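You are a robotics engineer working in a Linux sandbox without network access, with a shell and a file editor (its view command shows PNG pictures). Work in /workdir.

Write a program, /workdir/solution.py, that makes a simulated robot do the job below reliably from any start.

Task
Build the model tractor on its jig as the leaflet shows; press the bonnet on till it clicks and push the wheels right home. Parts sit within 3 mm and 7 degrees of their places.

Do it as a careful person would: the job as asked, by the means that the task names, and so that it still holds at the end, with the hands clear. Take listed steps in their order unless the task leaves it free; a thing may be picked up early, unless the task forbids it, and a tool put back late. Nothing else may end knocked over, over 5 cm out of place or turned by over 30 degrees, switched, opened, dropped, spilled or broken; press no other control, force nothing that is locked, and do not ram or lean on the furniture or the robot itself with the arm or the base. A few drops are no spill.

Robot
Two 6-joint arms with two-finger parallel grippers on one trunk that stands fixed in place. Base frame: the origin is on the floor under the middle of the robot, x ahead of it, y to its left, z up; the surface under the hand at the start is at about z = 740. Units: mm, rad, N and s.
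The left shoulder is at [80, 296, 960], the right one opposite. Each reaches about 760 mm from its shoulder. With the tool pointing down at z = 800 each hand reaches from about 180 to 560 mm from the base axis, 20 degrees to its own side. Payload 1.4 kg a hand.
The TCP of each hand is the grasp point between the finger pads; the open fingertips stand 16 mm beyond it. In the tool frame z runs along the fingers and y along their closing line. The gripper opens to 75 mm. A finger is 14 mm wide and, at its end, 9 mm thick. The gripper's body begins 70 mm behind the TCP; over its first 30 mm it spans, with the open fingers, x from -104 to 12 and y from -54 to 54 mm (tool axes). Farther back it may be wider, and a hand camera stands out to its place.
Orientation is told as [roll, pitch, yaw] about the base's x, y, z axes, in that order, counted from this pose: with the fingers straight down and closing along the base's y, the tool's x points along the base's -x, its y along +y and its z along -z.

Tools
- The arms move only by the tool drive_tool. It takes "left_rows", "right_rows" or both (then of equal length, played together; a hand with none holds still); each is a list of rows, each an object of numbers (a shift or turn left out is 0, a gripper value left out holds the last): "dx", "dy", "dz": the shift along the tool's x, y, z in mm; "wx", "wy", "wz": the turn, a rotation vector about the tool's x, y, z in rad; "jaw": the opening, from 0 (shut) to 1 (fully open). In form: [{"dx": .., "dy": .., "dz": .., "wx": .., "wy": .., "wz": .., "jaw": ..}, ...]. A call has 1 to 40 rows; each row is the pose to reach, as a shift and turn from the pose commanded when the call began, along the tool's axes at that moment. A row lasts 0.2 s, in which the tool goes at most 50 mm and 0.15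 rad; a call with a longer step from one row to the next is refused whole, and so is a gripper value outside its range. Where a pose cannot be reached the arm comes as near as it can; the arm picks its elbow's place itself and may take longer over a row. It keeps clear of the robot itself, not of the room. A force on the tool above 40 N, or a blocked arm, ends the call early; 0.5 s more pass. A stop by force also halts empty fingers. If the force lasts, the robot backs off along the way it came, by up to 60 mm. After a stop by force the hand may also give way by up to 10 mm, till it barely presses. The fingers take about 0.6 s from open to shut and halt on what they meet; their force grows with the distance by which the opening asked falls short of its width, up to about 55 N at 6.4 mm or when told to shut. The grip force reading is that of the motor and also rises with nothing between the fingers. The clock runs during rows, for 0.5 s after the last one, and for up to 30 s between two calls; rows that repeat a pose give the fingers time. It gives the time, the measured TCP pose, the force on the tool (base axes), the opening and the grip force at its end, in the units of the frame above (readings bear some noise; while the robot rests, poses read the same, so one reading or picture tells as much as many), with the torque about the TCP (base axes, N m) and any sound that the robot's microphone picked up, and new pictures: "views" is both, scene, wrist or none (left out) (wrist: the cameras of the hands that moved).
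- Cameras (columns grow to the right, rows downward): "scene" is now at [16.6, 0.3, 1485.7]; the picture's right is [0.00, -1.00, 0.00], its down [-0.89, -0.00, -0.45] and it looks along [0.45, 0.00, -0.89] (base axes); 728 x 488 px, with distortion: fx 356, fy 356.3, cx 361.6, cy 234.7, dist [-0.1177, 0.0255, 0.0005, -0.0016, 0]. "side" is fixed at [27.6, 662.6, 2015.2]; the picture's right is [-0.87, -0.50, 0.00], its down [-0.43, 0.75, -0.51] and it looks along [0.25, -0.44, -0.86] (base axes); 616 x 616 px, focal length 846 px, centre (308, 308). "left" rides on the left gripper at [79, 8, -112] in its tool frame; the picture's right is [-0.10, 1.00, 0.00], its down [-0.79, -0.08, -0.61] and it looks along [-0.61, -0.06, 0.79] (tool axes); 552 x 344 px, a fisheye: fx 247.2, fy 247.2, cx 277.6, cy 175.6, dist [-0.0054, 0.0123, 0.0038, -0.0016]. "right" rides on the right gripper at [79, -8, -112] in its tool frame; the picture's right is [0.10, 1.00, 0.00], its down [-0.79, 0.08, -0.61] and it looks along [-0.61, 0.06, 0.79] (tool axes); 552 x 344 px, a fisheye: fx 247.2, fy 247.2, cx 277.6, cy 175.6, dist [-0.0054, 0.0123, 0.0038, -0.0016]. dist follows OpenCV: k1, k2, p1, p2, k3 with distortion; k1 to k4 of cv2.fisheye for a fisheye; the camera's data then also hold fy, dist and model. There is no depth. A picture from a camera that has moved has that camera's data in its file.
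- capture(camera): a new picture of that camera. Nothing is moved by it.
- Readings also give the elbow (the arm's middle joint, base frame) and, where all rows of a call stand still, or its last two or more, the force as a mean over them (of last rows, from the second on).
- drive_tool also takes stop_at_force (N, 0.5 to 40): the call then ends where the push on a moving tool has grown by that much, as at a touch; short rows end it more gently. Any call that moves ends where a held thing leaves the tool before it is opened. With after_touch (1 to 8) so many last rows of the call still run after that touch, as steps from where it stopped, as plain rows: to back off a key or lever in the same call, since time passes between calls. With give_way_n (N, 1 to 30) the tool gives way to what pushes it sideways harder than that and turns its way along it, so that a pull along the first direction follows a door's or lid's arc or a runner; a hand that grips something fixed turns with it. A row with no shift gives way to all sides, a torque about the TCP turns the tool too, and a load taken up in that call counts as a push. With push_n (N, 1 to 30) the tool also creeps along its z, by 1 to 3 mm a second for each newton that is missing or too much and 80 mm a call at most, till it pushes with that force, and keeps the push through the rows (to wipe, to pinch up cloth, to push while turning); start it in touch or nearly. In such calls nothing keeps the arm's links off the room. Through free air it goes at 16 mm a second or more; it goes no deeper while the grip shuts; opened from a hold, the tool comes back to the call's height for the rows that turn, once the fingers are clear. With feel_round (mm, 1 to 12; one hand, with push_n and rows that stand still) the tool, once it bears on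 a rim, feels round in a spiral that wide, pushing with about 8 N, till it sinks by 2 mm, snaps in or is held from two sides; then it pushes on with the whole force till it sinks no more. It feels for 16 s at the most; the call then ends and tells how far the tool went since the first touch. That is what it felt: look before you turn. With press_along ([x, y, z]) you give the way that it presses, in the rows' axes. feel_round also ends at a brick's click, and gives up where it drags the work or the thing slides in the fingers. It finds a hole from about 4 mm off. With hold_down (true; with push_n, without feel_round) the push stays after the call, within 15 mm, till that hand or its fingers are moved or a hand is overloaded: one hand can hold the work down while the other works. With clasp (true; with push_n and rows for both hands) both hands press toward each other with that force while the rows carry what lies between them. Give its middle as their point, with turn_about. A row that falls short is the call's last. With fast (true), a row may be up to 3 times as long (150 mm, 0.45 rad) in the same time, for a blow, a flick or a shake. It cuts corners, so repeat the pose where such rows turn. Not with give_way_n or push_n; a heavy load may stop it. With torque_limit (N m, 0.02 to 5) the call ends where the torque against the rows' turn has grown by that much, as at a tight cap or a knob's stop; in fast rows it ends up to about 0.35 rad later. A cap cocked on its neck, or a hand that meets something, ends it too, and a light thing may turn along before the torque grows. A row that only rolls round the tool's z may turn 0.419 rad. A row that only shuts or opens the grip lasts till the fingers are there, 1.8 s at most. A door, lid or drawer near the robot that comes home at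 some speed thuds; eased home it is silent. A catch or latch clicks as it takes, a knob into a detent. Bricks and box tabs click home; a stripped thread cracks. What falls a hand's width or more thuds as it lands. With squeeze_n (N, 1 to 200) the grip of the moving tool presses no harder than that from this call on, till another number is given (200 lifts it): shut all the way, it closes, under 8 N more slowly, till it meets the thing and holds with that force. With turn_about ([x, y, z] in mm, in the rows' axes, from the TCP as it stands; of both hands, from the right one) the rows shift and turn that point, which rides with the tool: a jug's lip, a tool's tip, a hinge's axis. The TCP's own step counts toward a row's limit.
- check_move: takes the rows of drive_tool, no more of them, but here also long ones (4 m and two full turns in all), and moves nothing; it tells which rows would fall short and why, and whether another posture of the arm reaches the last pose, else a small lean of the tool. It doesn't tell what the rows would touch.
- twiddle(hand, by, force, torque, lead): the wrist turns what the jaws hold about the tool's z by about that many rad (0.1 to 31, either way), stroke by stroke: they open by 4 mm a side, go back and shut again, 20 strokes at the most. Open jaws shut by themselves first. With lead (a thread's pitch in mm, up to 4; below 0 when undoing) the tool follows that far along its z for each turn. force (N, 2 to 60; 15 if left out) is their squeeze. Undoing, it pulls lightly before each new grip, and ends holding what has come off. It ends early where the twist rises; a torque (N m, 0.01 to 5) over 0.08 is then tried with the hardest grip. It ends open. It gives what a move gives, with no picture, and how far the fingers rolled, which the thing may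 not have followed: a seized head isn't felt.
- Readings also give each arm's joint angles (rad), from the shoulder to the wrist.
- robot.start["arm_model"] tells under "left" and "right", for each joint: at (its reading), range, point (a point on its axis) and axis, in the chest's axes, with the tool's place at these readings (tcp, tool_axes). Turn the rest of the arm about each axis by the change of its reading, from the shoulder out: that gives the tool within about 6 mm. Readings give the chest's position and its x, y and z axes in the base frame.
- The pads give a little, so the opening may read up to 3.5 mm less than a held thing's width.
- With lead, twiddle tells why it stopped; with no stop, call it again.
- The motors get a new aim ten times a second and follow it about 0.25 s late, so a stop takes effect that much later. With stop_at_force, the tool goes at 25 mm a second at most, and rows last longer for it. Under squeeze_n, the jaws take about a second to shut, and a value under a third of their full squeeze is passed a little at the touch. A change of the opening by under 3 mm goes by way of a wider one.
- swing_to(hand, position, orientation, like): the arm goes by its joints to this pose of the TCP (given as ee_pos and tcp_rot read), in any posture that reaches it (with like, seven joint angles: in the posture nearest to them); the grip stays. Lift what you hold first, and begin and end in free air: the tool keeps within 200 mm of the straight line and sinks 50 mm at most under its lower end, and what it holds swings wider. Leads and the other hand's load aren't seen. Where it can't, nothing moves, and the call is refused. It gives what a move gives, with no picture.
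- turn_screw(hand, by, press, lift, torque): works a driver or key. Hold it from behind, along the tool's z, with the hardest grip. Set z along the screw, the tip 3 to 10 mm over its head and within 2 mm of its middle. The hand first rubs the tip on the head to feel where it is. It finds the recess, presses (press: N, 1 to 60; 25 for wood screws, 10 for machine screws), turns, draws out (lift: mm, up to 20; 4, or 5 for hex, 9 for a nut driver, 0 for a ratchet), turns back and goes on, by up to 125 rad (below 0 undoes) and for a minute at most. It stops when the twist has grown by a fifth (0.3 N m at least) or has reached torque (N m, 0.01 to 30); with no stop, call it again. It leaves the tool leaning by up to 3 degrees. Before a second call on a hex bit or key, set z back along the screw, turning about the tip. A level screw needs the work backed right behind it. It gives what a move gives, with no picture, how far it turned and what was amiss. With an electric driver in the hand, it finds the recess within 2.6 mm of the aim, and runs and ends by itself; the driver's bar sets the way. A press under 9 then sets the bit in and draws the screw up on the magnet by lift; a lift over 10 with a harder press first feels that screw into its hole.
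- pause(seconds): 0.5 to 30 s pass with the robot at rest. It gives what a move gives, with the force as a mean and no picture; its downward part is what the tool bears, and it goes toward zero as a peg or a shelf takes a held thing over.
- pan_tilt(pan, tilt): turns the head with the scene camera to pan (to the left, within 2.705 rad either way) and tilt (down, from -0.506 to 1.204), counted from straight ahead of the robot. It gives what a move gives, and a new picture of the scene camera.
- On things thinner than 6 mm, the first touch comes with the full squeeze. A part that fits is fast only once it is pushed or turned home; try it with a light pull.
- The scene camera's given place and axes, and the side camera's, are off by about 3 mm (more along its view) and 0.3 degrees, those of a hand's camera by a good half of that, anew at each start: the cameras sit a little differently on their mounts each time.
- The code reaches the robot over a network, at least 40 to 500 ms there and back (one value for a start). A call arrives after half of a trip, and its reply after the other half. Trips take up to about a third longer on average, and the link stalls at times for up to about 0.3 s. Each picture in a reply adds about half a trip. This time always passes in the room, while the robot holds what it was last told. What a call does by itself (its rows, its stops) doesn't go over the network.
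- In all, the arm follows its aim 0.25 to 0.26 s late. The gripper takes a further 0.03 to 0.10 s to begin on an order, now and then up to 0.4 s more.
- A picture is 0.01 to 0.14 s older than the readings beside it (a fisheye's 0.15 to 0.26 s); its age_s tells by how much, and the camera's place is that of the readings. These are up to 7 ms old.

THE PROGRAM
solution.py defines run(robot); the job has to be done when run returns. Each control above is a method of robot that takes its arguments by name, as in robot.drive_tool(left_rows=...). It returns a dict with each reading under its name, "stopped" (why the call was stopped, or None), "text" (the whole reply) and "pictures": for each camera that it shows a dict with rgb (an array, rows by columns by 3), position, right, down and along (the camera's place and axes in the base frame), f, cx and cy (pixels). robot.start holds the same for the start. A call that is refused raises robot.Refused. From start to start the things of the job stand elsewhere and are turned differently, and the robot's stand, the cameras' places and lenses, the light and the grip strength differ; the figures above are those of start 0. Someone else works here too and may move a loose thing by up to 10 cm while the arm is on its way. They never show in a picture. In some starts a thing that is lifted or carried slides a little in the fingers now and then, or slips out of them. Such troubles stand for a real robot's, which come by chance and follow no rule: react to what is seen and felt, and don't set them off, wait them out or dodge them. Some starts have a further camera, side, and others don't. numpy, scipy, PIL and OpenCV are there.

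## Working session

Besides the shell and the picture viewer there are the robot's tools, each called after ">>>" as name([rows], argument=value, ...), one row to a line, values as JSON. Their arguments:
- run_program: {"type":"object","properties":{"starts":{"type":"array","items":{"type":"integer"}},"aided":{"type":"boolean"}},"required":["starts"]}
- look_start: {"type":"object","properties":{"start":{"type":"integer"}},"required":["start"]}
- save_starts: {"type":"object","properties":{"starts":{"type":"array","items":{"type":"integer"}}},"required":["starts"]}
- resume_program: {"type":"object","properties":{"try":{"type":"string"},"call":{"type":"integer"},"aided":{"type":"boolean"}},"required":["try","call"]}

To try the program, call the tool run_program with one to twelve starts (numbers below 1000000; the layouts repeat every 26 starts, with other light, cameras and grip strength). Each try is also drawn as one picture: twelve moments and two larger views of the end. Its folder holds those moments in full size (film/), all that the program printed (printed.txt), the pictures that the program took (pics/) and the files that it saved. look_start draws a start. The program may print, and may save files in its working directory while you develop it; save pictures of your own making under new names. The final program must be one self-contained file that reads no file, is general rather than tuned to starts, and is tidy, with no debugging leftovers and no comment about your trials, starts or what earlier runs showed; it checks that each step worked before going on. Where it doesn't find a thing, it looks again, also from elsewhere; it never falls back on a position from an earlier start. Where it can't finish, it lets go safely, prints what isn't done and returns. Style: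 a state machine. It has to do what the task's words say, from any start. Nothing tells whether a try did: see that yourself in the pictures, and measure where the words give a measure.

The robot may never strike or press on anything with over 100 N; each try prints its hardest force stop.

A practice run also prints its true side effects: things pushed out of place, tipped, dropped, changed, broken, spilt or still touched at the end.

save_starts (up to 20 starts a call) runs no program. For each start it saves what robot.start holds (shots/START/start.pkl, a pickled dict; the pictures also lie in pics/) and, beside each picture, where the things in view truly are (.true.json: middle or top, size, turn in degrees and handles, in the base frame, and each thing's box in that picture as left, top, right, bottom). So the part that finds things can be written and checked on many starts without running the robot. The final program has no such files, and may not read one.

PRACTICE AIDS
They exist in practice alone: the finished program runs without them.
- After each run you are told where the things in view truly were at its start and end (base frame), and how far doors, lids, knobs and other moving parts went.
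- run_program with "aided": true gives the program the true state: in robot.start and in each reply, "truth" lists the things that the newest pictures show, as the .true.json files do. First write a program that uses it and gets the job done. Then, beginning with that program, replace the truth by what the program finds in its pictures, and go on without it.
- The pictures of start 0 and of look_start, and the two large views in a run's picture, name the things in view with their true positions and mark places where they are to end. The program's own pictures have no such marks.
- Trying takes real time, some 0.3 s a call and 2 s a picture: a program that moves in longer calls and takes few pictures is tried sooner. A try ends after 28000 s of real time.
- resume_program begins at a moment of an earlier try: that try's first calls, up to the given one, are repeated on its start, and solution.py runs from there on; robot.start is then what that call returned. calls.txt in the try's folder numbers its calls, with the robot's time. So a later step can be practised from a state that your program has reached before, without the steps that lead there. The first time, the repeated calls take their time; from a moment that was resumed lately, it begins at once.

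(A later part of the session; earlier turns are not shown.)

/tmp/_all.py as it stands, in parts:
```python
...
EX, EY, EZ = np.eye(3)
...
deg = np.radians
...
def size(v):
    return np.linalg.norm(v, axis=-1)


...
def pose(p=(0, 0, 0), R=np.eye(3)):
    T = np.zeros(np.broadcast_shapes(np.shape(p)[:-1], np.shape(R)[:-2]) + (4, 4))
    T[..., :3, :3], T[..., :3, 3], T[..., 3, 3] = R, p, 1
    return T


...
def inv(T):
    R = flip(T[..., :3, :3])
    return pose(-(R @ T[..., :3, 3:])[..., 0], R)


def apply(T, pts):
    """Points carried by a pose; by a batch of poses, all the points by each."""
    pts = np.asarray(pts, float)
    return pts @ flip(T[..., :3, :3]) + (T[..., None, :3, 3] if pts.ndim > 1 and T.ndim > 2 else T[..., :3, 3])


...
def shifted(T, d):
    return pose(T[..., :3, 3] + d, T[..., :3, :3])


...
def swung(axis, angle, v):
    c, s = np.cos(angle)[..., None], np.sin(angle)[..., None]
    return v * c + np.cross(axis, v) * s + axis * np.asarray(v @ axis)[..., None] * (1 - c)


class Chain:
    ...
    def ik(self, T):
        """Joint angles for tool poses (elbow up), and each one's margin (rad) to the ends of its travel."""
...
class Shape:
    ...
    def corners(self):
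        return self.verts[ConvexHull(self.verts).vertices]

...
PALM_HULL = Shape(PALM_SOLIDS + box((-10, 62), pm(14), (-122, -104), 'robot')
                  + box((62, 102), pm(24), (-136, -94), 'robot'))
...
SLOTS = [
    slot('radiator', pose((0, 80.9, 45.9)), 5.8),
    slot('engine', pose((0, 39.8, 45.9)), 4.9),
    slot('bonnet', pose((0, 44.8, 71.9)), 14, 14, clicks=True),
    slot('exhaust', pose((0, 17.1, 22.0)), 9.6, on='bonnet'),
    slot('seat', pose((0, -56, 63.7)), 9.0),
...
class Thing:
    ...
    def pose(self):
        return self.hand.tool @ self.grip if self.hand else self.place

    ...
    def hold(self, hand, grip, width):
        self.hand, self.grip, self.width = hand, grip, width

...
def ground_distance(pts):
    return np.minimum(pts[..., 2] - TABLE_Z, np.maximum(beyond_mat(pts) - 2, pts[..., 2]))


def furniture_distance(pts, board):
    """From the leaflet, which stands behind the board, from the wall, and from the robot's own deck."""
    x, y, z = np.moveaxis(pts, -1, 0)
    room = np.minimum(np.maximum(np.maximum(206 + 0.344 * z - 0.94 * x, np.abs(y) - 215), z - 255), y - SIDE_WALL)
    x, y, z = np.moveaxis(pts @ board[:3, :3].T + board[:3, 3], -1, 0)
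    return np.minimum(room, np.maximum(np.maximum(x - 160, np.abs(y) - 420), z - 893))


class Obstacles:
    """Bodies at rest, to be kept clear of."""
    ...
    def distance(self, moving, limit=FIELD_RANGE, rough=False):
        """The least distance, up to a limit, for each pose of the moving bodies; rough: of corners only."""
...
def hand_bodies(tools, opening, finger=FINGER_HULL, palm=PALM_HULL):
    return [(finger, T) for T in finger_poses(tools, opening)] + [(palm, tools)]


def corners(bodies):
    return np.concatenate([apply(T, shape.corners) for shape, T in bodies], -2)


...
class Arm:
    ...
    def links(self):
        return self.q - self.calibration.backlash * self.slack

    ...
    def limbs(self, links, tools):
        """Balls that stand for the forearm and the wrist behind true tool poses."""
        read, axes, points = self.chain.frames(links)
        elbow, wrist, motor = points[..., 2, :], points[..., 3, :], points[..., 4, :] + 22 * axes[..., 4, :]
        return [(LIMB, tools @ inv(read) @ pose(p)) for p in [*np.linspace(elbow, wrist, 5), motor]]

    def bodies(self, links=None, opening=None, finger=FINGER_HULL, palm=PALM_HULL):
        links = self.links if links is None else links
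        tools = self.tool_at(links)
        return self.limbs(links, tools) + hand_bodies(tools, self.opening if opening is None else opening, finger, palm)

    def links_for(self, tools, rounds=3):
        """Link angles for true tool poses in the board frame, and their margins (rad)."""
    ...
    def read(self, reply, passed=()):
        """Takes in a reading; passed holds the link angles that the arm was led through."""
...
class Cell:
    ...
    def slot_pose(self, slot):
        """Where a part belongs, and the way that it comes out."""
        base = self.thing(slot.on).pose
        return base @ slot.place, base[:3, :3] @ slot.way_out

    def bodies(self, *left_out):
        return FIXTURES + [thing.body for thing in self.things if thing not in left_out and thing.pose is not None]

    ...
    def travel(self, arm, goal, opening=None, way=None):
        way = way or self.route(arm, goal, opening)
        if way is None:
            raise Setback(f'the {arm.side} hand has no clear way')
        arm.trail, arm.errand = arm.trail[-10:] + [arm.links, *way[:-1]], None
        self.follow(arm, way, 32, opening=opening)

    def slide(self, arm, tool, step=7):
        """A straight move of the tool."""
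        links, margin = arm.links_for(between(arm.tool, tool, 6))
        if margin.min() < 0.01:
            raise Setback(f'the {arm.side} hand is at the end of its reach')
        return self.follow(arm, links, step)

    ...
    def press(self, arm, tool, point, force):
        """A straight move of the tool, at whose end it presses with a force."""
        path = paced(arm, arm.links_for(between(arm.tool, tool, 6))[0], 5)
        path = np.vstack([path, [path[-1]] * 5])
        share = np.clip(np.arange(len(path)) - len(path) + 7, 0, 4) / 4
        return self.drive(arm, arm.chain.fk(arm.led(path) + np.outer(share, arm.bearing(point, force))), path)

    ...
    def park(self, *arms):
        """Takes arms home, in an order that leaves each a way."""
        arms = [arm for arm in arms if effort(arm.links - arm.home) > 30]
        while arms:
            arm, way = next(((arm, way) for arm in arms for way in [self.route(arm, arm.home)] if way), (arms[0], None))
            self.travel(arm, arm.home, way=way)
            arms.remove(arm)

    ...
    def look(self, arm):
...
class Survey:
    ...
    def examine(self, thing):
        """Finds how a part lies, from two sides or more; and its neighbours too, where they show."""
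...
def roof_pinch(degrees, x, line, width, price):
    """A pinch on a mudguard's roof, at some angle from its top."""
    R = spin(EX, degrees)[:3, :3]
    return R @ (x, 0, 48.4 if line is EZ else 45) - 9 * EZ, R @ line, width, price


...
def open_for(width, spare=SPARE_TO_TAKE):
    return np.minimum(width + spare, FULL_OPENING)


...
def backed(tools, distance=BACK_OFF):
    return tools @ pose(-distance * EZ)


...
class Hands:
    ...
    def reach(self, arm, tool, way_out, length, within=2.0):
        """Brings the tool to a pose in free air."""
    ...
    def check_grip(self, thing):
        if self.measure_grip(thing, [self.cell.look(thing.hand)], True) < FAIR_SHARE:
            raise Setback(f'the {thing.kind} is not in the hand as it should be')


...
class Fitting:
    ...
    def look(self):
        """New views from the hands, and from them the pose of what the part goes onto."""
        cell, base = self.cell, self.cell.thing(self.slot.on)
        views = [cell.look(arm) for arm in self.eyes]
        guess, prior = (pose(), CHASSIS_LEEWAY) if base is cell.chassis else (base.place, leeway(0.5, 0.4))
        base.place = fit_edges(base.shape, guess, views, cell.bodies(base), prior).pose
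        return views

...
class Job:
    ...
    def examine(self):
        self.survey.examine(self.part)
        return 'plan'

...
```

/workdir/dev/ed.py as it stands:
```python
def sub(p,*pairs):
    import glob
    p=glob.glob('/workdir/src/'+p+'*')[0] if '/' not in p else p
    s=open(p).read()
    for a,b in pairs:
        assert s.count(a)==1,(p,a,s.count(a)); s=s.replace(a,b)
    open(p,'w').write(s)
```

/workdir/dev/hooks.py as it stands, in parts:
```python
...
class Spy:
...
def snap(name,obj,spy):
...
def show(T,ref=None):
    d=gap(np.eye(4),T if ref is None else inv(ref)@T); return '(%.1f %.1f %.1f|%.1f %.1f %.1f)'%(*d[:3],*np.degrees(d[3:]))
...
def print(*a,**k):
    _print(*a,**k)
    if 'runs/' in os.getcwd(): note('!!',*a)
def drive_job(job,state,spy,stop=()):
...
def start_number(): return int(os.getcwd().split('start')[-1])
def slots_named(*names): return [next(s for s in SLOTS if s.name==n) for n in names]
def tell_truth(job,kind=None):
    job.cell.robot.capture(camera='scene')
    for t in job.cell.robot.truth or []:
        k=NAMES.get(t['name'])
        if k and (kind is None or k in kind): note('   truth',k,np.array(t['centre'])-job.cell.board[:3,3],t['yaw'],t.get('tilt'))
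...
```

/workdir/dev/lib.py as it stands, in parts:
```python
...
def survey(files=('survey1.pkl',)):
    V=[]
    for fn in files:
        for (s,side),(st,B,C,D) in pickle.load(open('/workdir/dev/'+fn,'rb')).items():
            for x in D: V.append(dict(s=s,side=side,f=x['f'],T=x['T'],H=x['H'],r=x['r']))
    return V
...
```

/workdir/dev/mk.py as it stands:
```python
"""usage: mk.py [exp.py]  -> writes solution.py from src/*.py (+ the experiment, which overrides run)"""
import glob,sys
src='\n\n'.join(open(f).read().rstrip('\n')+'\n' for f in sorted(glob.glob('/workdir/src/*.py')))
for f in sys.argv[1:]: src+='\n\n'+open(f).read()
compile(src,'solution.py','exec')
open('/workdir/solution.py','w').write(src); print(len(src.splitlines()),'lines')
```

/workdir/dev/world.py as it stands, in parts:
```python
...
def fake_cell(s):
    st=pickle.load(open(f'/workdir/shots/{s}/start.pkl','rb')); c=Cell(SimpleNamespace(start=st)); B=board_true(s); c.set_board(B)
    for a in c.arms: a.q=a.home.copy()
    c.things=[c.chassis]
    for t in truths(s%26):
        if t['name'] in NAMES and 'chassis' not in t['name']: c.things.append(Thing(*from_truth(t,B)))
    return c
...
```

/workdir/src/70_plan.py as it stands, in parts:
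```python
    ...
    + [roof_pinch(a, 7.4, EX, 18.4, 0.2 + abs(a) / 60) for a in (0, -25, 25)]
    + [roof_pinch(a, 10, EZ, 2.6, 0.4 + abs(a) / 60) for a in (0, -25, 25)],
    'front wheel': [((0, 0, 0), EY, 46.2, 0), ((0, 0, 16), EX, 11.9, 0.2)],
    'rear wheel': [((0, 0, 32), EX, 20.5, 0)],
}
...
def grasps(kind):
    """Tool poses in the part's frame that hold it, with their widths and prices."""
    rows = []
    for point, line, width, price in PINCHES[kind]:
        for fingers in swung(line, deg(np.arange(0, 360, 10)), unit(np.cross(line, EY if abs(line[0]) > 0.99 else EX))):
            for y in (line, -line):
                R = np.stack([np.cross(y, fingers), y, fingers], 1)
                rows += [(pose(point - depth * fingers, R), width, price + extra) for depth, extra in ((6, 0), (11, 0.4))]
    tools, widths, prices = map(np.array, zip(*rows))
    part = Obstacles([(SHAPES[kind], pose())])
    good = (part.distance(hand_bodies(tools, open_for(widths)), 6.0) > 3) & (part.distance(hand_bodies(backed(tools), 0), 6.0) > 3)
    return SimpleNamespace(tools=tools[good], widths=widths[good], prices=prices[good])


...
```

```bash
cd /workdir; cat > dev/t26.py <<'E'
exec(open('/workdir/dev/world.py').read())
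note=lambda *a:None
def family(r,d):
    rows=[]
    for ang in np.arange(0,360,5):
      for rel in np.arange(-60,61,5):
        rad=swung(EX,deg(ang),EZ); f=swung(EX,deg(rel+ang%2*2.5),-rad)
        if f[2]>0.2 or abs(rad[1])<0.5 or rad[2]<-0.6: continue
        for y in (EX,-EX):
            R=np.stack([np.cross(y,f),y,f],1); rows.append(pose(r*rad-d*f,R))
    return np.array(rows)
F=family(36,11)
for s in map(int,sys.argv[1:]):
    c=fake_cell(s)
    for sl in SLOTS[:-2]:
        t=[t for t in c.things if t.kind==sl.kind and not t.slot][0]; t.slot=sl; t.place=c.slot_pose(sl)[0]
    for sl in SLOTS[-2:]:
      th=[t for t in c.things if t.kind==sl.kind and not t.slot][0]; place,wo=c.slot_pose(sl); ob=Obstacles([b for b in c.bodies(th) if b[0] is not th.shape])
      for arm in c.arms:
        o=[]
        for short in (0,4,8,12):
            tools=shifted(place,wo*short)@F; tools=tools[arm.chain.ik(c.board@tools)[1]>0]
            if not len(tools): continue
            ends=np.stack([tools,backed(tools),shifted(tools,wo*(40-short)),shifted(tools,-4*wo)]); links,m=arm.links_for(ends,1)
            bulk=corners(arm.limbs(links[:3],ends[:3])+[(PALM_HULL,ends[:3])])
            k=(m.min(0)>0.05)&(ground_distance(bulk).min((0,2))>5)&(furniture_distance(bulk,c.board).min((0,2))>2); tools=tools[k]
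            if not len(tools): o.append('none'); continue
            dd=np.min([ob.distance(hand_bodies(p,20.5+6),12.0) for p in (tools,backed(tools,20))],0); i=dd.argmax()
            o.append('%.1f(%d)'%(dd[i],(dd>2).sum()))
        if o and o[-1]!='none': o.append(str(np.round(np.r_[tools[i,1:3,3]-place[1:3,3]],0))+str(np.round(tools[i,1:3,2],1))+str(np.round(tools[i,1:3,0],1)))
        print(s,c.board[:2,3],sl.name[12],arm.side[0],*o)
E
export OMP_NUM_THREADS=1 OPENBLAS_NUM_THREADS=1; python3 dev/t26.py 0 6 8  > /tmp/a.txt & python3 dev/t26.py 18 11 15 > /tmp/b.txt; wait; cat /tmp/a.txt /tmp/b.txt
```

```text
0 [420.  50.] r l -2.3(0) -1.8(0) 1.1(0) 3.0(5) [38. 20.][-0.3 -1. ][-1.   0.3]
0 [420.  50.] r r 10.6(68) 12.0(68) 12.0(69) 12.0(70) [-42.  19.][ 0.8 -0.6][0.6 0.8]
0 [420.  50.] l l -2.3(0) -2.1(0) -2.1(0) -2.1(0) [43. 19.][-0.9 -0.4][ 0.4 -0.9]
0 [420.  50.] l r 1.4(0) 1.4(0) 1.4(0) 1.4(0) [-45.  11.][ 0.9 -0.4][-0.4 -0.9]
6 [470. 100.] r l -2.2(0) -1.8(0) 1.6(0) 3.0(5) [38. 20.][-0.3 -1. ][-1.   0.3]
6 [470. 100.] r r 10.6(13) 12.0(21) 12.0(26) 12.0(32) [-42.  17.][ 0.7 -0.7][0.7 0.7]
6 [470. 100.] l l -2.3(0) -1.8(0) 1.5(0) 3.0(5) [38. 20.][-0.3 -1. ][-1.   0.3]
6 [470. 100.] l r 1.4(0) 1.4(0) 1.4(0) 1.4(0) [-45.  11.][ 0.9 -0.4][-0.4 -0.9]
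8 [370.  50.] r l -2.3(0) -2.1(0) -2.1(0) -0.2(0) [38. 25.][-0.5 -0.9][-0.9  0.5]
8 [370.  50.] r r 10.6(59) 12.0(60) 12.0(62) 12.0(63) [-42.  19.][ 0.8 -0.6][0.6 0.8]
8 [370.  50.] l l -2.3(0) -2.1(0) -2.1(0) -0.7(0) [-36.  23.][ 0.2 -1. ][1.  0.2]
8 [370.  50.] l r 1.4(0) 1.4(0) 1.4(0) 1.4(0) [-45.  11.][ 0.9 -0.4][-0.4 -0.9]
18 [520.  50.] r l -3.7(0) -2.1(0) -2.1(0) -2.1(0) [43. 19.][-0.9 -0.4][ 0.4 -0.9]
18 [520.  50.] r r -0.4(0) 0.0(0) 0.0(0) -0.7(0) [-45.  14.][ 0.9 -0.4][-0.4 -0.9]
18 [520.  50.] l l -2.3(0) -2.1(0) -1.4(0) 1.1(0) [38. 22.][-0.4 -0.9][-0.9  0.4]
18 [520.  50.] l r 11.3(60) 12.0(59) 12.0(60) 12.0(60) [-42.  19.][ 0.8 -0.6][0.6 0.8]
11 [370. 100.] r l -2.2(0) -1.8(0) 1.6(0) 3.0(5) [38. 20.][-0.3 -1. ][-1.   0.3]
11 [370. 100.] r r 1.4(0) 1.4(0) 1.4(0) 1.4(0) [-45.  11.][ 0.9 -0.4][-0.4 -0.9]
11 [370. 100.] l l 1.1(0) 1.1(0) 4.2(1) 4.3(1) [-38.  20.][ 0.3 -1. ][1.  0.3]
11 [370. 100.] l r 1.4(0) 1.4(0) 1.4(0) 1.4(0) [-45.  11.][ 0.9 -0.4][-0.4 -0.9]
15 [470.  50.] r l -2.3(0) -1.8(0) 0.4(0) 3.0(5) [38. 20.][-0.3 -1. ][-1.   0.3]
15 [470.  50.] r r 10.6(70) 12.0(69) 12.0(70) 12.0(72) [-42.  19.][ 0.8 -0.6][0.6 0.8]
15 [470.  50.] l l -2.3(0) -2.1(0) -2.1(0) -2.1(0) [43. 19.][-0.9 -0.4][ 0.4 -0.9]
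15 [470.  50.] l r 11.3(31) 12.0(31) 12.0(31) 12.0(31) [-42.  19.][ 0.8 -0.6][0.6 0.8]
```

```bash
cd /workdir; python3 - <<'E'
exec(open('dev/ed.py').read())
sub('70_',("""    + [roof_pinch(a, 10, EZ, 2.6, 0.4 + abs(a) / 60) for a in (0, -25, 25)],""","""    + [roof_pinch(a, 11, EZ, 3.0, 0.4) for a in (-27, 27)],"""),
("""(part.distance(hand_bodies(tools, open_for(widths)), 6.0) > 3) &""","""(part.distance(hand_bodies(tools, open_for(widths)), 6.0) > 2.5) &"""),
("""    'rear wheel': [((0, 0, 32), EX, 20.5, 0)],""","""    'rear wheel': [((0, 0, 32), EX, 20.5, 0), ((0, 0, 36), EX, 20.5, 0.3)],"""))
E
cat > dev/x.py <<'E'
def run(robot):
    spy=Spy(robot); job=Job(spy); cell=job.cell; hands=job.hands
    job.todo=slots_named('rear wheel, left')
    drive_job(job,'set_up',spy,stop=('choose',))
    th=[t for t in cell.things if t.kind=='rear wheel' and t.place[0,3]<-30][0]; job.survey.examine(th); arm=cell.arms[1]
    job.part=th; snap('exp',(job,'x'),spy)
    pitch={0:0,2:25,4:0,5:25}[start_number()]; sq={0:200,2:200,4:12,5:12}[start_number()]
    cell.park(cell.arms[0])
    f=swung(EY,-deg(np.array(pitch)),-EZ); R=np.stack([np.cross(EY,f),EY,f],1)
    tip=np.array([0,0,18.5+7*np.sin(deg(pitch))]); tip[0]=7*np.cos(deg(pitch))*np.sign(pitch)*0
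    c=th.place[:3,3]; tool=pose(c+tip-15*f,R)
    cell.travel(arm,arm.links_for(backed(tool,50))[0],75); cell.look(arm)
    hands.reach(arm,shifted(tool,4*EZ),EZ,30)
    cell.press(arm,shifted(tool,-1.5*EZ),c,-2.0*EZ); note('at',show(arm.tool,tool)); cell.look(arm); note(spy.file)
    r=spy.drive_tool(right_rows=[dict(jaw=0.0)],squeeze_n=sq); arm.read(r); print('width',r['right_gripper_width'],r['right_grip_force'])
    r=spy.pause(seconds=2); print('width',r['right_gripper_width'],r['right_grip_force']); tell_truth(job,['rear wheel'])
    th.hold(arm,inv(arm.tool)@th.place,r['right_gripper_width'])
    cell.slide(arm,shifted(arm.tool,30*EZ)); print('lifted',arm.opening); cell.look(arm); note(spy.file);tell_truth(job,['rear wheel']); note('believed',th.pose[:3,3])
    r=spy.pause(seconds=20); print('width',r['right_gripper_width'],r['right_grip_force']); tell_truth(job,['rear wheel'])
    if r['right_gripper_width']<50: return
    hands.check_grip(th)
    job.step=SimpleNamespace(place=cell.slot_pose(job.todo[0])[0]); drive_job(job,'insert',spy,stop=('choose','recover'))
E
python3 dev/mk.py dev/hooks.py dev/x.py
```

```text
2492 lines
```

>>> run_program(starts=[0,2,4,5], aided=true)

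```text
start 0: the program ran to its end; ended at 172 s after 43 calls; force stops 0; side effects: tr rear0 is still touched; picture: runs/023_start0/film.png
truly, at the start (base frame, mm): engine block middle [315.0, 376.0, 761.0], turned 39.0 degrees; radiator middle [581.0, 125.0, 770.0], turned 112.0 degrees; exhaust stack middle [475.0, 210.0, 776.0], turned -90.0 degrees; steering wheel middle [506.0, 369.0, 747.0], turned -12.0 degrees; tractor seat middle [282.0, 250.0, 759.0], turned 35.0 degrees; mudguard middle [570.0, 284.0, 759.0], turned -148.0 degrees; big rear wheel middle [340.0, -140.0, 791.0], turned -90.0 degrees; small front wheel middle [555.0, -85.0, 774.0], turned -90.0 degrees; mudguard middle [570.0, 193.0, 759.0], turned -140.0 degrees; big rear wheel middle [440.0, -200.0, 791.0], turned -90.0 degrees; small front wheel middle [555.0, -180.0, 774.0], turned -90.0 degrees; bonnet middle [384.0, 347.0, 766.0], turned 93.0 degrees; tractor chassis middle [420.0, 50.0, 816.0], turned -90.0 degrees; tractor kit board middle [455.0, 50.0, 769.0], turned -90.0 degrees
truly, at the end (base frame, mm): engine block middle [315.0, 376.0, 761.0], turned 38.0 degrees; radiator middle [581.0, 125.0, 770.0], turned 112.0 degrees; exhaust stack middle [475.0, 210.0, 776.0], turned -90.0 degrees; steering wheel middle [506.0, 369.0, 747.0], turned -12.0 degrees; tractor seat middle [282.0, 250.0, 759.0], turned 35.0 degrees; mudguard middle [570.0, 284.0, 759.0], turned -148.0 degrees; big rear wheel middle [343.0, -139.0, 824.0], turned -90.0 degrees; small front wheel middle [555.0, -85.0, 774.0], turned -90.0 degrees; mudguard middle [570.0, 193.0, 759.0], turned -140.0 degrees; big rear wheel middle [440.0, -200.0, 791.0], turned -90.0 degrees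; small front wheel middle [555.0, -180.0, 774.0], turned -90.0 degrees; bonnet middle [384.0, 347.0, 766.0], turned 93.0 degrees; tractor chassis middle [420.0, 50.0, 816.0], turned -90.0 degrees; tractor kit board middle [455.0, 50.0, 769.0], turned -90.0 degrees
width 62.8 54.6
width 62.8 54.7
lifted 62.8
width 62.8 54.9
insert: the right hand has no clear way

start 2: the program crashed; ended at 125 s after 36 calls; force stops 0; side effects: none; picture: runs/023_start2/film.png
truly, at the start (base frame, mm): engine block middle [414.0, 368.0, 755.0], turned 98.0 degrees; radiator middle [262.0, 236.0, 760.0], turned -45.0 degrees; exhaust stack middle [475.0, 160.0, 776.0], turned -90.0 degrees; steering wheel middle [435.0, 293.0, 756.0], turned 88.0 degrees; tractor seat middle [604.0, 73.0, 769.0], turned 125.0 degrees; mudguard middle [466.0, 116.0, 759.0], turned 3.0 degrees; big rear wheel middle [340.0, -190.0, 791.0], turned -90.0 degrees; small front wheel middle [555.0, -135.0, 774.0], turned -90.0 degrees; mudguard middle [484.0, -221.0, 759.0], turned -98.0 degrees; big rear wheel middle [440.0, -250.0, 791.0], turned -90.0 degrees; small front wheel middle [555.0, -230.0, 774.0], turned -90.0 degrees; bonnet middle [405.0, 206.0, 766.0], turned -90.0 degrees; tractor chassis middle [420.0, 0.0, 816.0], turned -90.0 degrees; tractor kit board middle [455.0, 0.0, 769.0], turned -90.0 degrees
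truly, at the end (base frame, mm): engine block middle [414.0, 368.0, 755.0], turned 98.0 degrees; radiator middle [262.0, 236.0, 760.0], turned -45.0 degrees; exhaust stack middle [475.0, 160.0, 776.0], turned -90.0 degrees; steering wheel middle [435.0, 293.0, 756.0], turned 88.0 degrees; tractor seat middle [604.0, 73.0, 769.0], turned 125.0 degrees; mudguard middle [466.0, 116.0, 759.0], turned 3.0 degrees; big rear wheel middle [340.0, -191.0, 791.0], turned -90.0 degrees; small front wheel middle [555.0, -135.0, 774.0], turned -90.0 degrees; mudguard middle [484.0, -221.0, 759.0], turned -98.0 degrees; big rear wheel middle [440.0, -250.0, 791.0], turned -90.0 degrees; small front wheel middle [555.0, -230.0, 774.0], turned -90.0 degrees; bonnet middle [405.0, 206.0, 766.0], turned -90.0 degrees; tractor chassis middle [420.0, 0.0, 816.0], turned -90.0 degrees; tractor kit board middle [455.0, 0.0, 769.0], turned -90.0 degrees; tractor leaflet middle [745.0, 0.0, 873.0], turned -90.0 degrees
width 70.6 51.4
width 70.1 50.3
Traceback (most recent call last):
  File "solution.py", line 2488, in run
    cell.slide(arm,shifted(arm.tool,30*EZ)); print('lifted',arm.opening); cell.look(arm); note(spy.file);tell_truth(job,['rear wheel']); note('believed',th.pose[:3,3])
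    ~~~~~~~~~~^^^^^^^^^^^^^^^^^^^^^^^^^^^^^
  File "solution.py", line 1501, in slide
    return self.follow(arm, links, step)
           ~~~~~~~~~~~^^^^^^^^^^^^^^^^^^
  File "solution.py", line 1487, in follow
    return self.drive(arm, [*commands] + [commands[-1]] * rest, path, opening)
           ~~~~~~~~~~^^^^^^^^^^^^^^^^^^^^^^^^^^^^^^^^^^^^^^^^^^^^^^^^^^^^^^^^^
  File "solution.py", line 1481, in drive
    raise Setback(f"the {arm.side} hand was {reply['stopped']}")
<run_path>.Setback: the right hand was stopped in row 5 (right hand): the held thing left the tool; the commanded pose is now the measured one

start 4: the program crashed; ended at 114 s after 35 calls; force stops 0; side effects: tr rear0 is still touched; picture: runs/023_start4/film.png
truly, at the start (base frame, mm): engine block middle [520.0, -40.0, 765.0], turned -131.0 degrees; radiator middle [323.0, -71.0, 770.0], turned 50.0 degrees; exhaust stack middle [475.0, 160.0, 776.0], turned -90.0 degrees; steering wheel middle [474.0, 229.0, 756.0], turned 91.0 degrees; tractor seat middle [448.0, 350.0, 759.0], turned -49.0 degrees; mudguard middle [552.0, 60.0, 759.0], turned -42.0 degrees; big rear wheel middle [340.0, -190.0, 791.0], turned -90.0 degrees; small front wheel middle [555.0, -135.0, 774.0], turned -90.0 degrees; mudguard middle [490.0, -180.0, 759.0], turned -115.0 degrees; big rear wheel middle [440.0, -250.0, 791.0], turned -90.0 degrees; small front wheel middle [555.0, -230.0, 774.0], turned -90.0 degrees; bonnet middle [355.0, 159.0, 766.0], turned 88.0 degrees; tractor chassis middle [420.0, 0.0, 816.0], turned -90.0 degrees; tractor kit board middle [455.0, 0.0, 769.0], turned -90.0 degrees
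truly, at the end (base frame, mm): engine block middle [520.0, -40.0, 765.0], turned -131.0 degrees; radiator middle [323.0, -71.0, 770.0], turned 50.0 degrees; exhaust stack middle [475.0, 160.0, 776.0], turned -90.0 degrees; steering wheel middle [474.0, 229.0, 756.0], turned 91.0 degrees; tractor seat middle [448.0, 350.0, 759.0], turned -49.0 degrees; mudguard middle [552.0, 60.0, 759.0], turned -42.0 degrees; big rear wheel middle [340.0, -190.0, 791.0], turned -90.0 degrees; small front wheel middle [555.0, -135.0, 774.0], turned -90.0 degrees; mudguard middle [490.0, -180.0, 759.0], turned -115.0 degrees; big rear wheel middle [440.0, -250.0, 791.0], turned -90.0 degrees; small front wheel middle [555.0, -230.0, 774.0], turned -90.0 degrees; bonnet middle [355.0, 159.0, 766.0], turned 88.0 degrees; tractor chassis middle [420.0, 0.0, 816.0], turned -90.0 degrees; tractor kit board middle [455.0, 0.0, 769.0], turned -90.0 degrees; tractor leaflet middle [760.0, -5.0, 873.0], turned -91.0 degrees
width 74.8 12.7
width 74.8 12.4
Traceback (most recent call last):
  File "solution.py", line 2488, in run
    cell.slide(arm,shifted(arm.tool,30*EZ)); print('lifted',arm.opening); cell.look(arm); note(spy.file);tell_truth(job,['rear wheel']); note('believed',th.pose[:3,3])
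    ~~~~~~~~~~^^^^^^^^^^^^^^^^^^^^^^^^^^^^^
  File "solution.py", line 1501, in slide
    return self.follow(arm, links, step)
           ~~~~~~~~~~~^^^^^^^^^^^^^^^^^^
  File "solution.py", line 1487, in follow
    return self.drive(arm, [*commands] + [commands[-1]] * rest, path, opening)
           ~~~~~~~~~~^^^^^^^^^^^^^^^^^^^^^^^^^^^^^^^^^^^^^^^^^^^^^^^^^^^^^^^^^
  File "solution.py", line 1481, in drive
    raise Setback(f"the {arm.side} hand was {reply['stopped']}")
<run_path>.Setback: the right hand was stopped in row 5 (right hand): the held thing left the tool; the commanded pose is now the measured one

start 5: the program crashed; ended at 113 s after 35 calls; force stops 0; side effects: tr rear0 is still touched; picture: runs/023_start5/film.png
truly, at the start (base frame, mm): engine block middle [418.0, 339.0, 755.0], turned 23.0 degrees; radiator middle [541.0, 284.0, 770.0], turned -174.0 degrees; exhaust stack middle [475.0, 160.0, 776.0], turned -90.0 degrees; steering wheel middle [528.0, 230.0, 756.0], turned -47.0 degrees; tractor seat middle [294.0, 347.0, 753.0], turned 118.0 degrees; mudguard middle [615.0, -201.0, 760.0], turned 43.0 degrees; big rear wheel middle [340.0, -190.0, 791.0], turned -90.0 degrees; small front wheel middle [555.0, -135.0, 774.0], turned -90.0 degrees; mudguard middle [331.0, 41.0, 759.0], turned 98.0 degrees; big rear wheel middle [440.0, -250.0, 791.0], turned -90.0 degrees; small front wheel middle [555.0, -230.0, 774.0], turned -90.0 degrees; bonnet middle [405.0, 206.0, 766.0], turned -90.0 degrees; tractor chassis middle [420.0, 0.0, 816.0], turned -90.0 degrees; tractor kit board middle [455.0, 0.0, 769.0], turned -90.0 degrees
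truly, at the end (base frame, mm): engine block middle [418.0, 339.0, 755.0], turned 23.0 degrees; radiator middle [541.0, 284.0, 770.0], turned -174.0 degrees; exhaust stack middle [475.0, 160.0, 776.0], turned -90.0 degrees; steering wheel middle [528.0, 230.0, 756.0], turned -47.0 degrees; tractor seat middle [294.0, 347.0, 753.0], turned 118.0 degrees; mudguard middle [615.0, -201.0, 760.0], turned 43.0 degrees; big rear wheel middle [340.0, -189.0, 791.0], turned -90.0 degrees; small front wheel middle [555.0, -135.0, 774.0], turned -90.0 degrees; mudguard middle [331.0, 41.0, 759.0], turned 98.0 degrees; big rear wheel middle [440.0, -250.0, 791.0], turned -90.0 degrees; small front wheel middle [555.0, -230.0, 774.0], turned -90.0 degrees; bonnet middle [405.0, 206.0, 766.0], turned -90.0 degrees; tractor chassis middle [420.0, 0.0, 816.0], turned -90.0 degrees; tractor kit board middle [455.0, 0.0, 769.0], turned -90.0 degrees; tractor leaflet middle [745.0, 0.0, 873.0], turned -90.0 degrees
width 74.3 10.9
width 74.2 10.9
Traceback (most recent call last):
  File "solution.py", line 2488, in run
    cell.slide(arm,shifted(arm.tool,30*EZ)); print('lifted',arm.opening); cell.look(arm); note(spy.file);tell_truth(job,['rear wheel']); note('believed',th.pose[:3,3])
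    ~~~~~~~~~~^^^^^^^^^^^^^^^^^^^^^^^^^^^^^
  File "solution.py", line 1501, in slide
    return self.follow(arm, links, step)
           ~~~~~~~~~~~^^^^^^^^^^^^^^^^^^
  File "solution.py", line 1487, in follow
    return self.drive(arm, [*commands] + [commands[-1]] * rest, path, opening)
           ~~~~~~~~~~^^^^^^^^^^^^^^^^^^^^^^^^^^^^^^^^^^^^^^^^^^^^^^^^^^^^^^^^^
  File "solution.py", line 1481, in drive
    raise Setback(f"the {arm.side} hand was {reply['stopped']}")
<run_path>.Setback: the right hand was stopped in row 4 (right hand): the held thing left the tool; the commanded pose is now the measured one
```

```bash
cd /workdir; for s in 0 2 4; do tail -n 14 runs/023_start$s/log.txt | cut -c1-170; echo; done; ls runs/023_start0/pics | tail -14 | grep png
```

```text
!! width 62.8 54.7
   truth rear wheel [ -79.1 -192.2   42.9] -90.0 90
   truth rear wheel [  20.9 -252.2   42.9] -90.0 90
!! lifted 62.8
pics/053_right.png
   truth rear wheel [ -79.1 -192.2   73.9] -90.0 90
   truth rear wheel [  20.9 -252.2   42.9] -90.0 90
believed [ -80.7 -189.5   72.4]
!! width 62.8 54.9
   truth rear wheel [ -76.1 -191.2   75.9] -90.0 89
   truth rear wheel [  20.9 -252.2   42.9] -90.0 90
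  grip (0.5 -0.9 0.3|-0.0 0.0 1.1) [58.2 58.6 59.4] 218 pics/058_right.png
[43] insert rear wheel, left
!! insert: the right hand has no clear way

mount (-1.1 0.8 0.2|-0.0 -0.0 -0.0) 0.71
mount (0.7 -0.4 1.7|0.1 -0.0 -0.0) 0.66
chassis (0.2 0.1 0.1|0.1 -0.0 0.0) 0.75
    (set_up: cpu 27 real 126)
  identify rear wheel rear wheel q0.79 e0.60 (-80.2 -189.8 41.5|89.9 -0.5 0.2)
  identify rear wheel rear wheel q0.66 e0.56 (20.1 -250.1 41.0|90.0 0.8 0.7)
  reach [-0.8  0.1  0.8] [0.2 0.1 0.1]
at (-0.7 -1.2 0.5|0.0 -0.1 0.3)
pics/044_right.png
!! width 70.6 51.4
!! width 70.1 50.3
   truth rear wheel [ -83.2 -196.5   44.5] -90.0 90
   truth rear wheel [  15.8 -257.5   44.5] -90.0 90
   >> 36 stopped in row 5 (right hand): the held thing left the tool; the commanded pose is now the measured one

mount (-1.0 1.7 1.2|0.0 -0.0 0.0) 0.63
mount (-3.7 0.1 2.2|-0.0 -0.0 0.0) 0.59
chassis (0.3 0.1 0.1|0.0 -0.0 -0.0) 0.71
    (set_up: cpu 23 real 115)
  identify rear wheel rear wheel q0.78 e0.59 (-80.2 -189.9 41.4|89.9 -0.1 0.1)
  identify rear wheel rear wheel q0.68 e0.54 (20.1 -250.2 41.1|90.0 1.0 0.4)
  reach [-1.6  0.4 -1. ] [-0.2  0.3  0.2]
at (-1.0 -0.1 -1.1|0.2 -0.4 -0.0)
pics/043_right.png
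!! width 74.8 12.7
!! width 74.8 12.4
   truth rear wheel [ -79.9 -185.4   41.4] -90.0 90
   truth rear wheel [  20.1 -244.4   41.4] -90.0 90
   >> 35 stopped in row 5 (right hand): the held thing left the tool; the commanded pose is now the measured one

042_right.png
047_right.png
051_scene.png
053_right.png
054_scene.png
057_scene.png
058_right.png
```

```bash
cd /workdir; grep -n "^at\|reach" runs/023_start0/log.txt; python3 - <<'E'
import cv2,numpy as np
ims=[cv2.resize(cv2.imread(f'/workdir/runs/023_start0/pics/{n}_right.png')[60:344,120:440],None,fx=2,fy=2,interpolation=cv2.INTER_CUBIC) for n in ('047','053')]
im=np.hstack(ims); im=(255*(im/255.)**0.55).astype(np.uint8); cv2.imwrite('/workdir/v/a.png',im)
E
```

```text
14:  reach [-2.6  0.2 -0.5] [0.1 0.4 0.5]
15:  reach [-0.3 -0.6 -0.4] [-0.2  0.1 -0.1]
16:at (-1.1 -1.0 -0.4|-0.1 -0.2 0.3)
```

View /workdir/v/a.png

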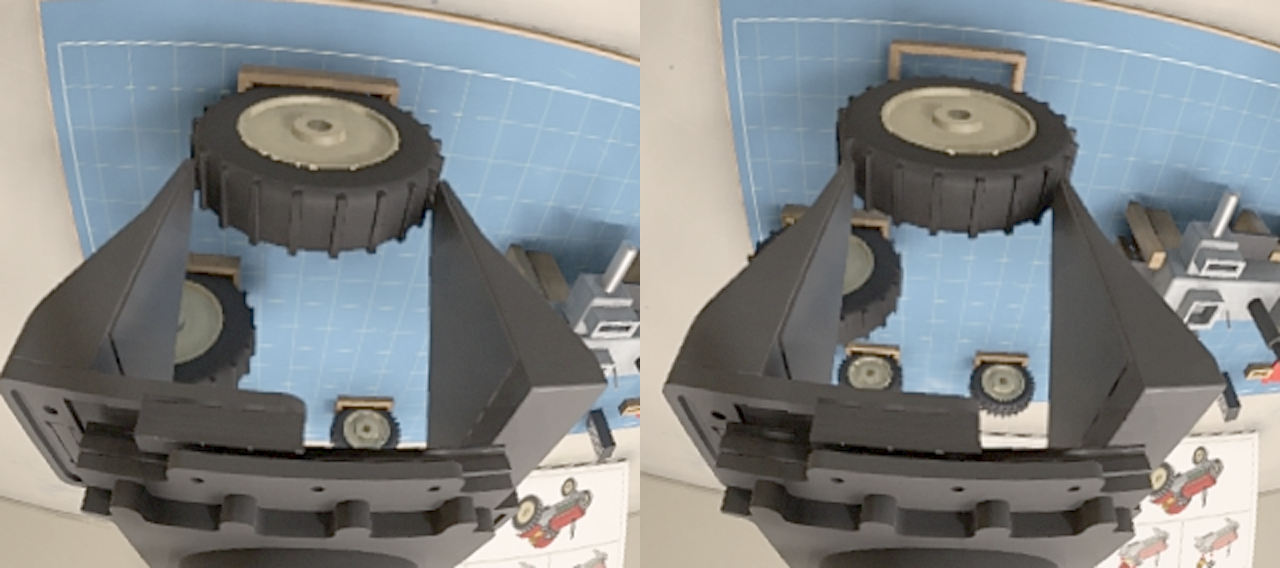

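```bash
cd /workdir; sed -n 1,14p src/52_search.py; cat > dev/t26.py <<'E'
exec(open('/workdir/dev/world.py').read())
note=lambda *a:None
g=np.mgrid[-52:-34:1.0,-8:26:2.0,14:50:2.0].reshape(3,-1).T
def fam(sign):
    f=np.stack([0*g[:,2],np.cos(deg(g[:,2])),-np.sin(deg(g[:,2]))],1); y=np.tile(sign*EX,(len(g),1))
    return pose(np.c_[0*g[:,0],g[:,:2]],np.stack([np.cross(y,f),y,f],2))
F=np.concatenate([fam(1),fam(-1)]); G=np.vstack([g,g])
pad=np.array([(x,0,z) for x in np.arange(-6.5,7,1) for z in np.arange(-10,15,1)+0.0])
area=(size(apply(F,pad)[...,1:])<40).sum(1)
for s,which in ((18,'right'),(0,'left'),(8,'left'),(11,'right'),(11,'left')):
    c=fake_cell(s)
    for sl in SLOTS[:-2]:
        t=[t for t in c.things if t.kind==sl.kind and not t.slot][0]; t.slot=sl; t.place=c.slot_pose(sl)[0]
    sl=slots_named('rear wheel, '+which)[0]; arm=c.arms[1]
    th=[t for t in c.things if t.kind==sl.kind and not t.slot][0]; place,wo=c.slot_pose(sl); ob=Obstacles([b for b in c.bodies(th) if b[0] is not th.shape])
    for hover,mm in ((45,0.06),(45,0.0),(37,0.03)):
        i=np.nonzero(area>30)[0]; tools=place@F[i]
        m=np.minimum(arm.chain.ik(c.board@shifted(tools,wo*hover))[1]-mm,arm.chain.ik(c.board@tools)[1]-0.06); i=i[m>0]; tools=place@F[i]
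        i=i[ground_distance(corners([(PALM_HULL,tools)])).min(-1)>5]; tools=place@F[i]
        if not len(i): print(s,which,hover,mm,'none'); continue
        dd=ob.distance(hand_bodies(tools,26.5),12.0); o=[]
        for need in (1,3):
            k=i[dd>need]
            if len(k): b=k[area[k].argmax()]; o.append(f'c>{need}: area {area[b]} at {G[b]} {"down" if F[b,2,0]>0 else "up"}')
        print(s,which,hover,mm,*o)
E
export OMP_NUM_THREADS=1 OPENBLAS_NUM_THREADS=1; python3 dev/t26.py
```

```text
# ----------------------------------------------------------------------------------------------
# Recognising a loose part: how it may rest, and which of these poses explains the colours best
# ----------------------------------------------------------------------------------------------
def turns_about(axis, count):
    return spin(axis, np.arange(count) * 360 / count)


WHEEL_TURNS = np.concatenate([turns_about(EX, 24), turns_about(EX, 24) @ spin(EZ, 180)])
SYMMETRIES = {'engine': turns_about(EZ, 2), 'radiator': turns_about(EZ, 2), 'exhaust': turns_about(EZ, 24),
              'steering wheel': turns_about(EZ, 3), 'front wheel': WHEEL_TURNS, 'rear wheel': WHEEL_TURNS}
MAIN_PAINTS = {'rear wheel': 'black', 'bonnet': 'red', 'front wheel': 'black', 'mudguard': 'red', 'engine': 'green',
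               'seat': 'yellow', 'radiator': 'black', 'steering wheel': 'black', 'exhaust': 'black'}


18 right 45 0.06
18 right 45 0.0 c>1: area 69 at [-46.  18.  22.] up
18 right 37 0.03 c>1: area 179 at [-35.  22.  26.] down c>3: area 158 at [-37.  22.  26.] down
0 left 45 0.06 c>1: area 120 at [-45.   6.  26.] up c>3: area 88 at [-47.   6.  26.] up
0 left 45 0.0 c>1: area 120 at [-45.   6.  26.] up c>3: area 92 at [-45.   4.  48.] down
0 left 37 0.03 c>1: area 120 at [-45.   6.  26.] up c>3: area 88 at [-47.   6.  26.] up
8 left 45 0.06 c>1: area 120 at [-45.   6.  26.] up c>3: area 88 at [-47.   6.  26.] up
8 left 45 0.0 c>1: area 120 at [-45.   6.  26.] up c>3: area 88 at [-47.   6.  26.] up
8 left 37 0.03 c>1: area 120 at [-45.   6.  26.] up c>3: area 88 at [-47.   6.  26.] up
11 right 45 0.06 c>1: area 106 at [-45.  12.  24.] up c>3: area 72 at [-48.   6.  28.] up
11 right 45 0.0 c>1: area 106 at [-45.  12.  24.] up c>3: area 72 at [-48.   6.  28.] up
11 right 37 0.03 c>1: area 106 at [-45.  12.  24.] up c>3: area 72 at [-48.   6.  28.] up
11 left 45 0.06 c>1: area 120 at [-45.   6.  26.] up c>3: area 88 at [-47.   6.  26.] up
11 left 45 0.0 c>1: area 120 at [-45.   6.  26.] up c>3: area 88 at [-47.   6.  26.] up
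11 left 37 0.03 c>1: area 120 at [-45.   6.  26.] up c>3: area 88 at [-47.   6.  26.] up
```

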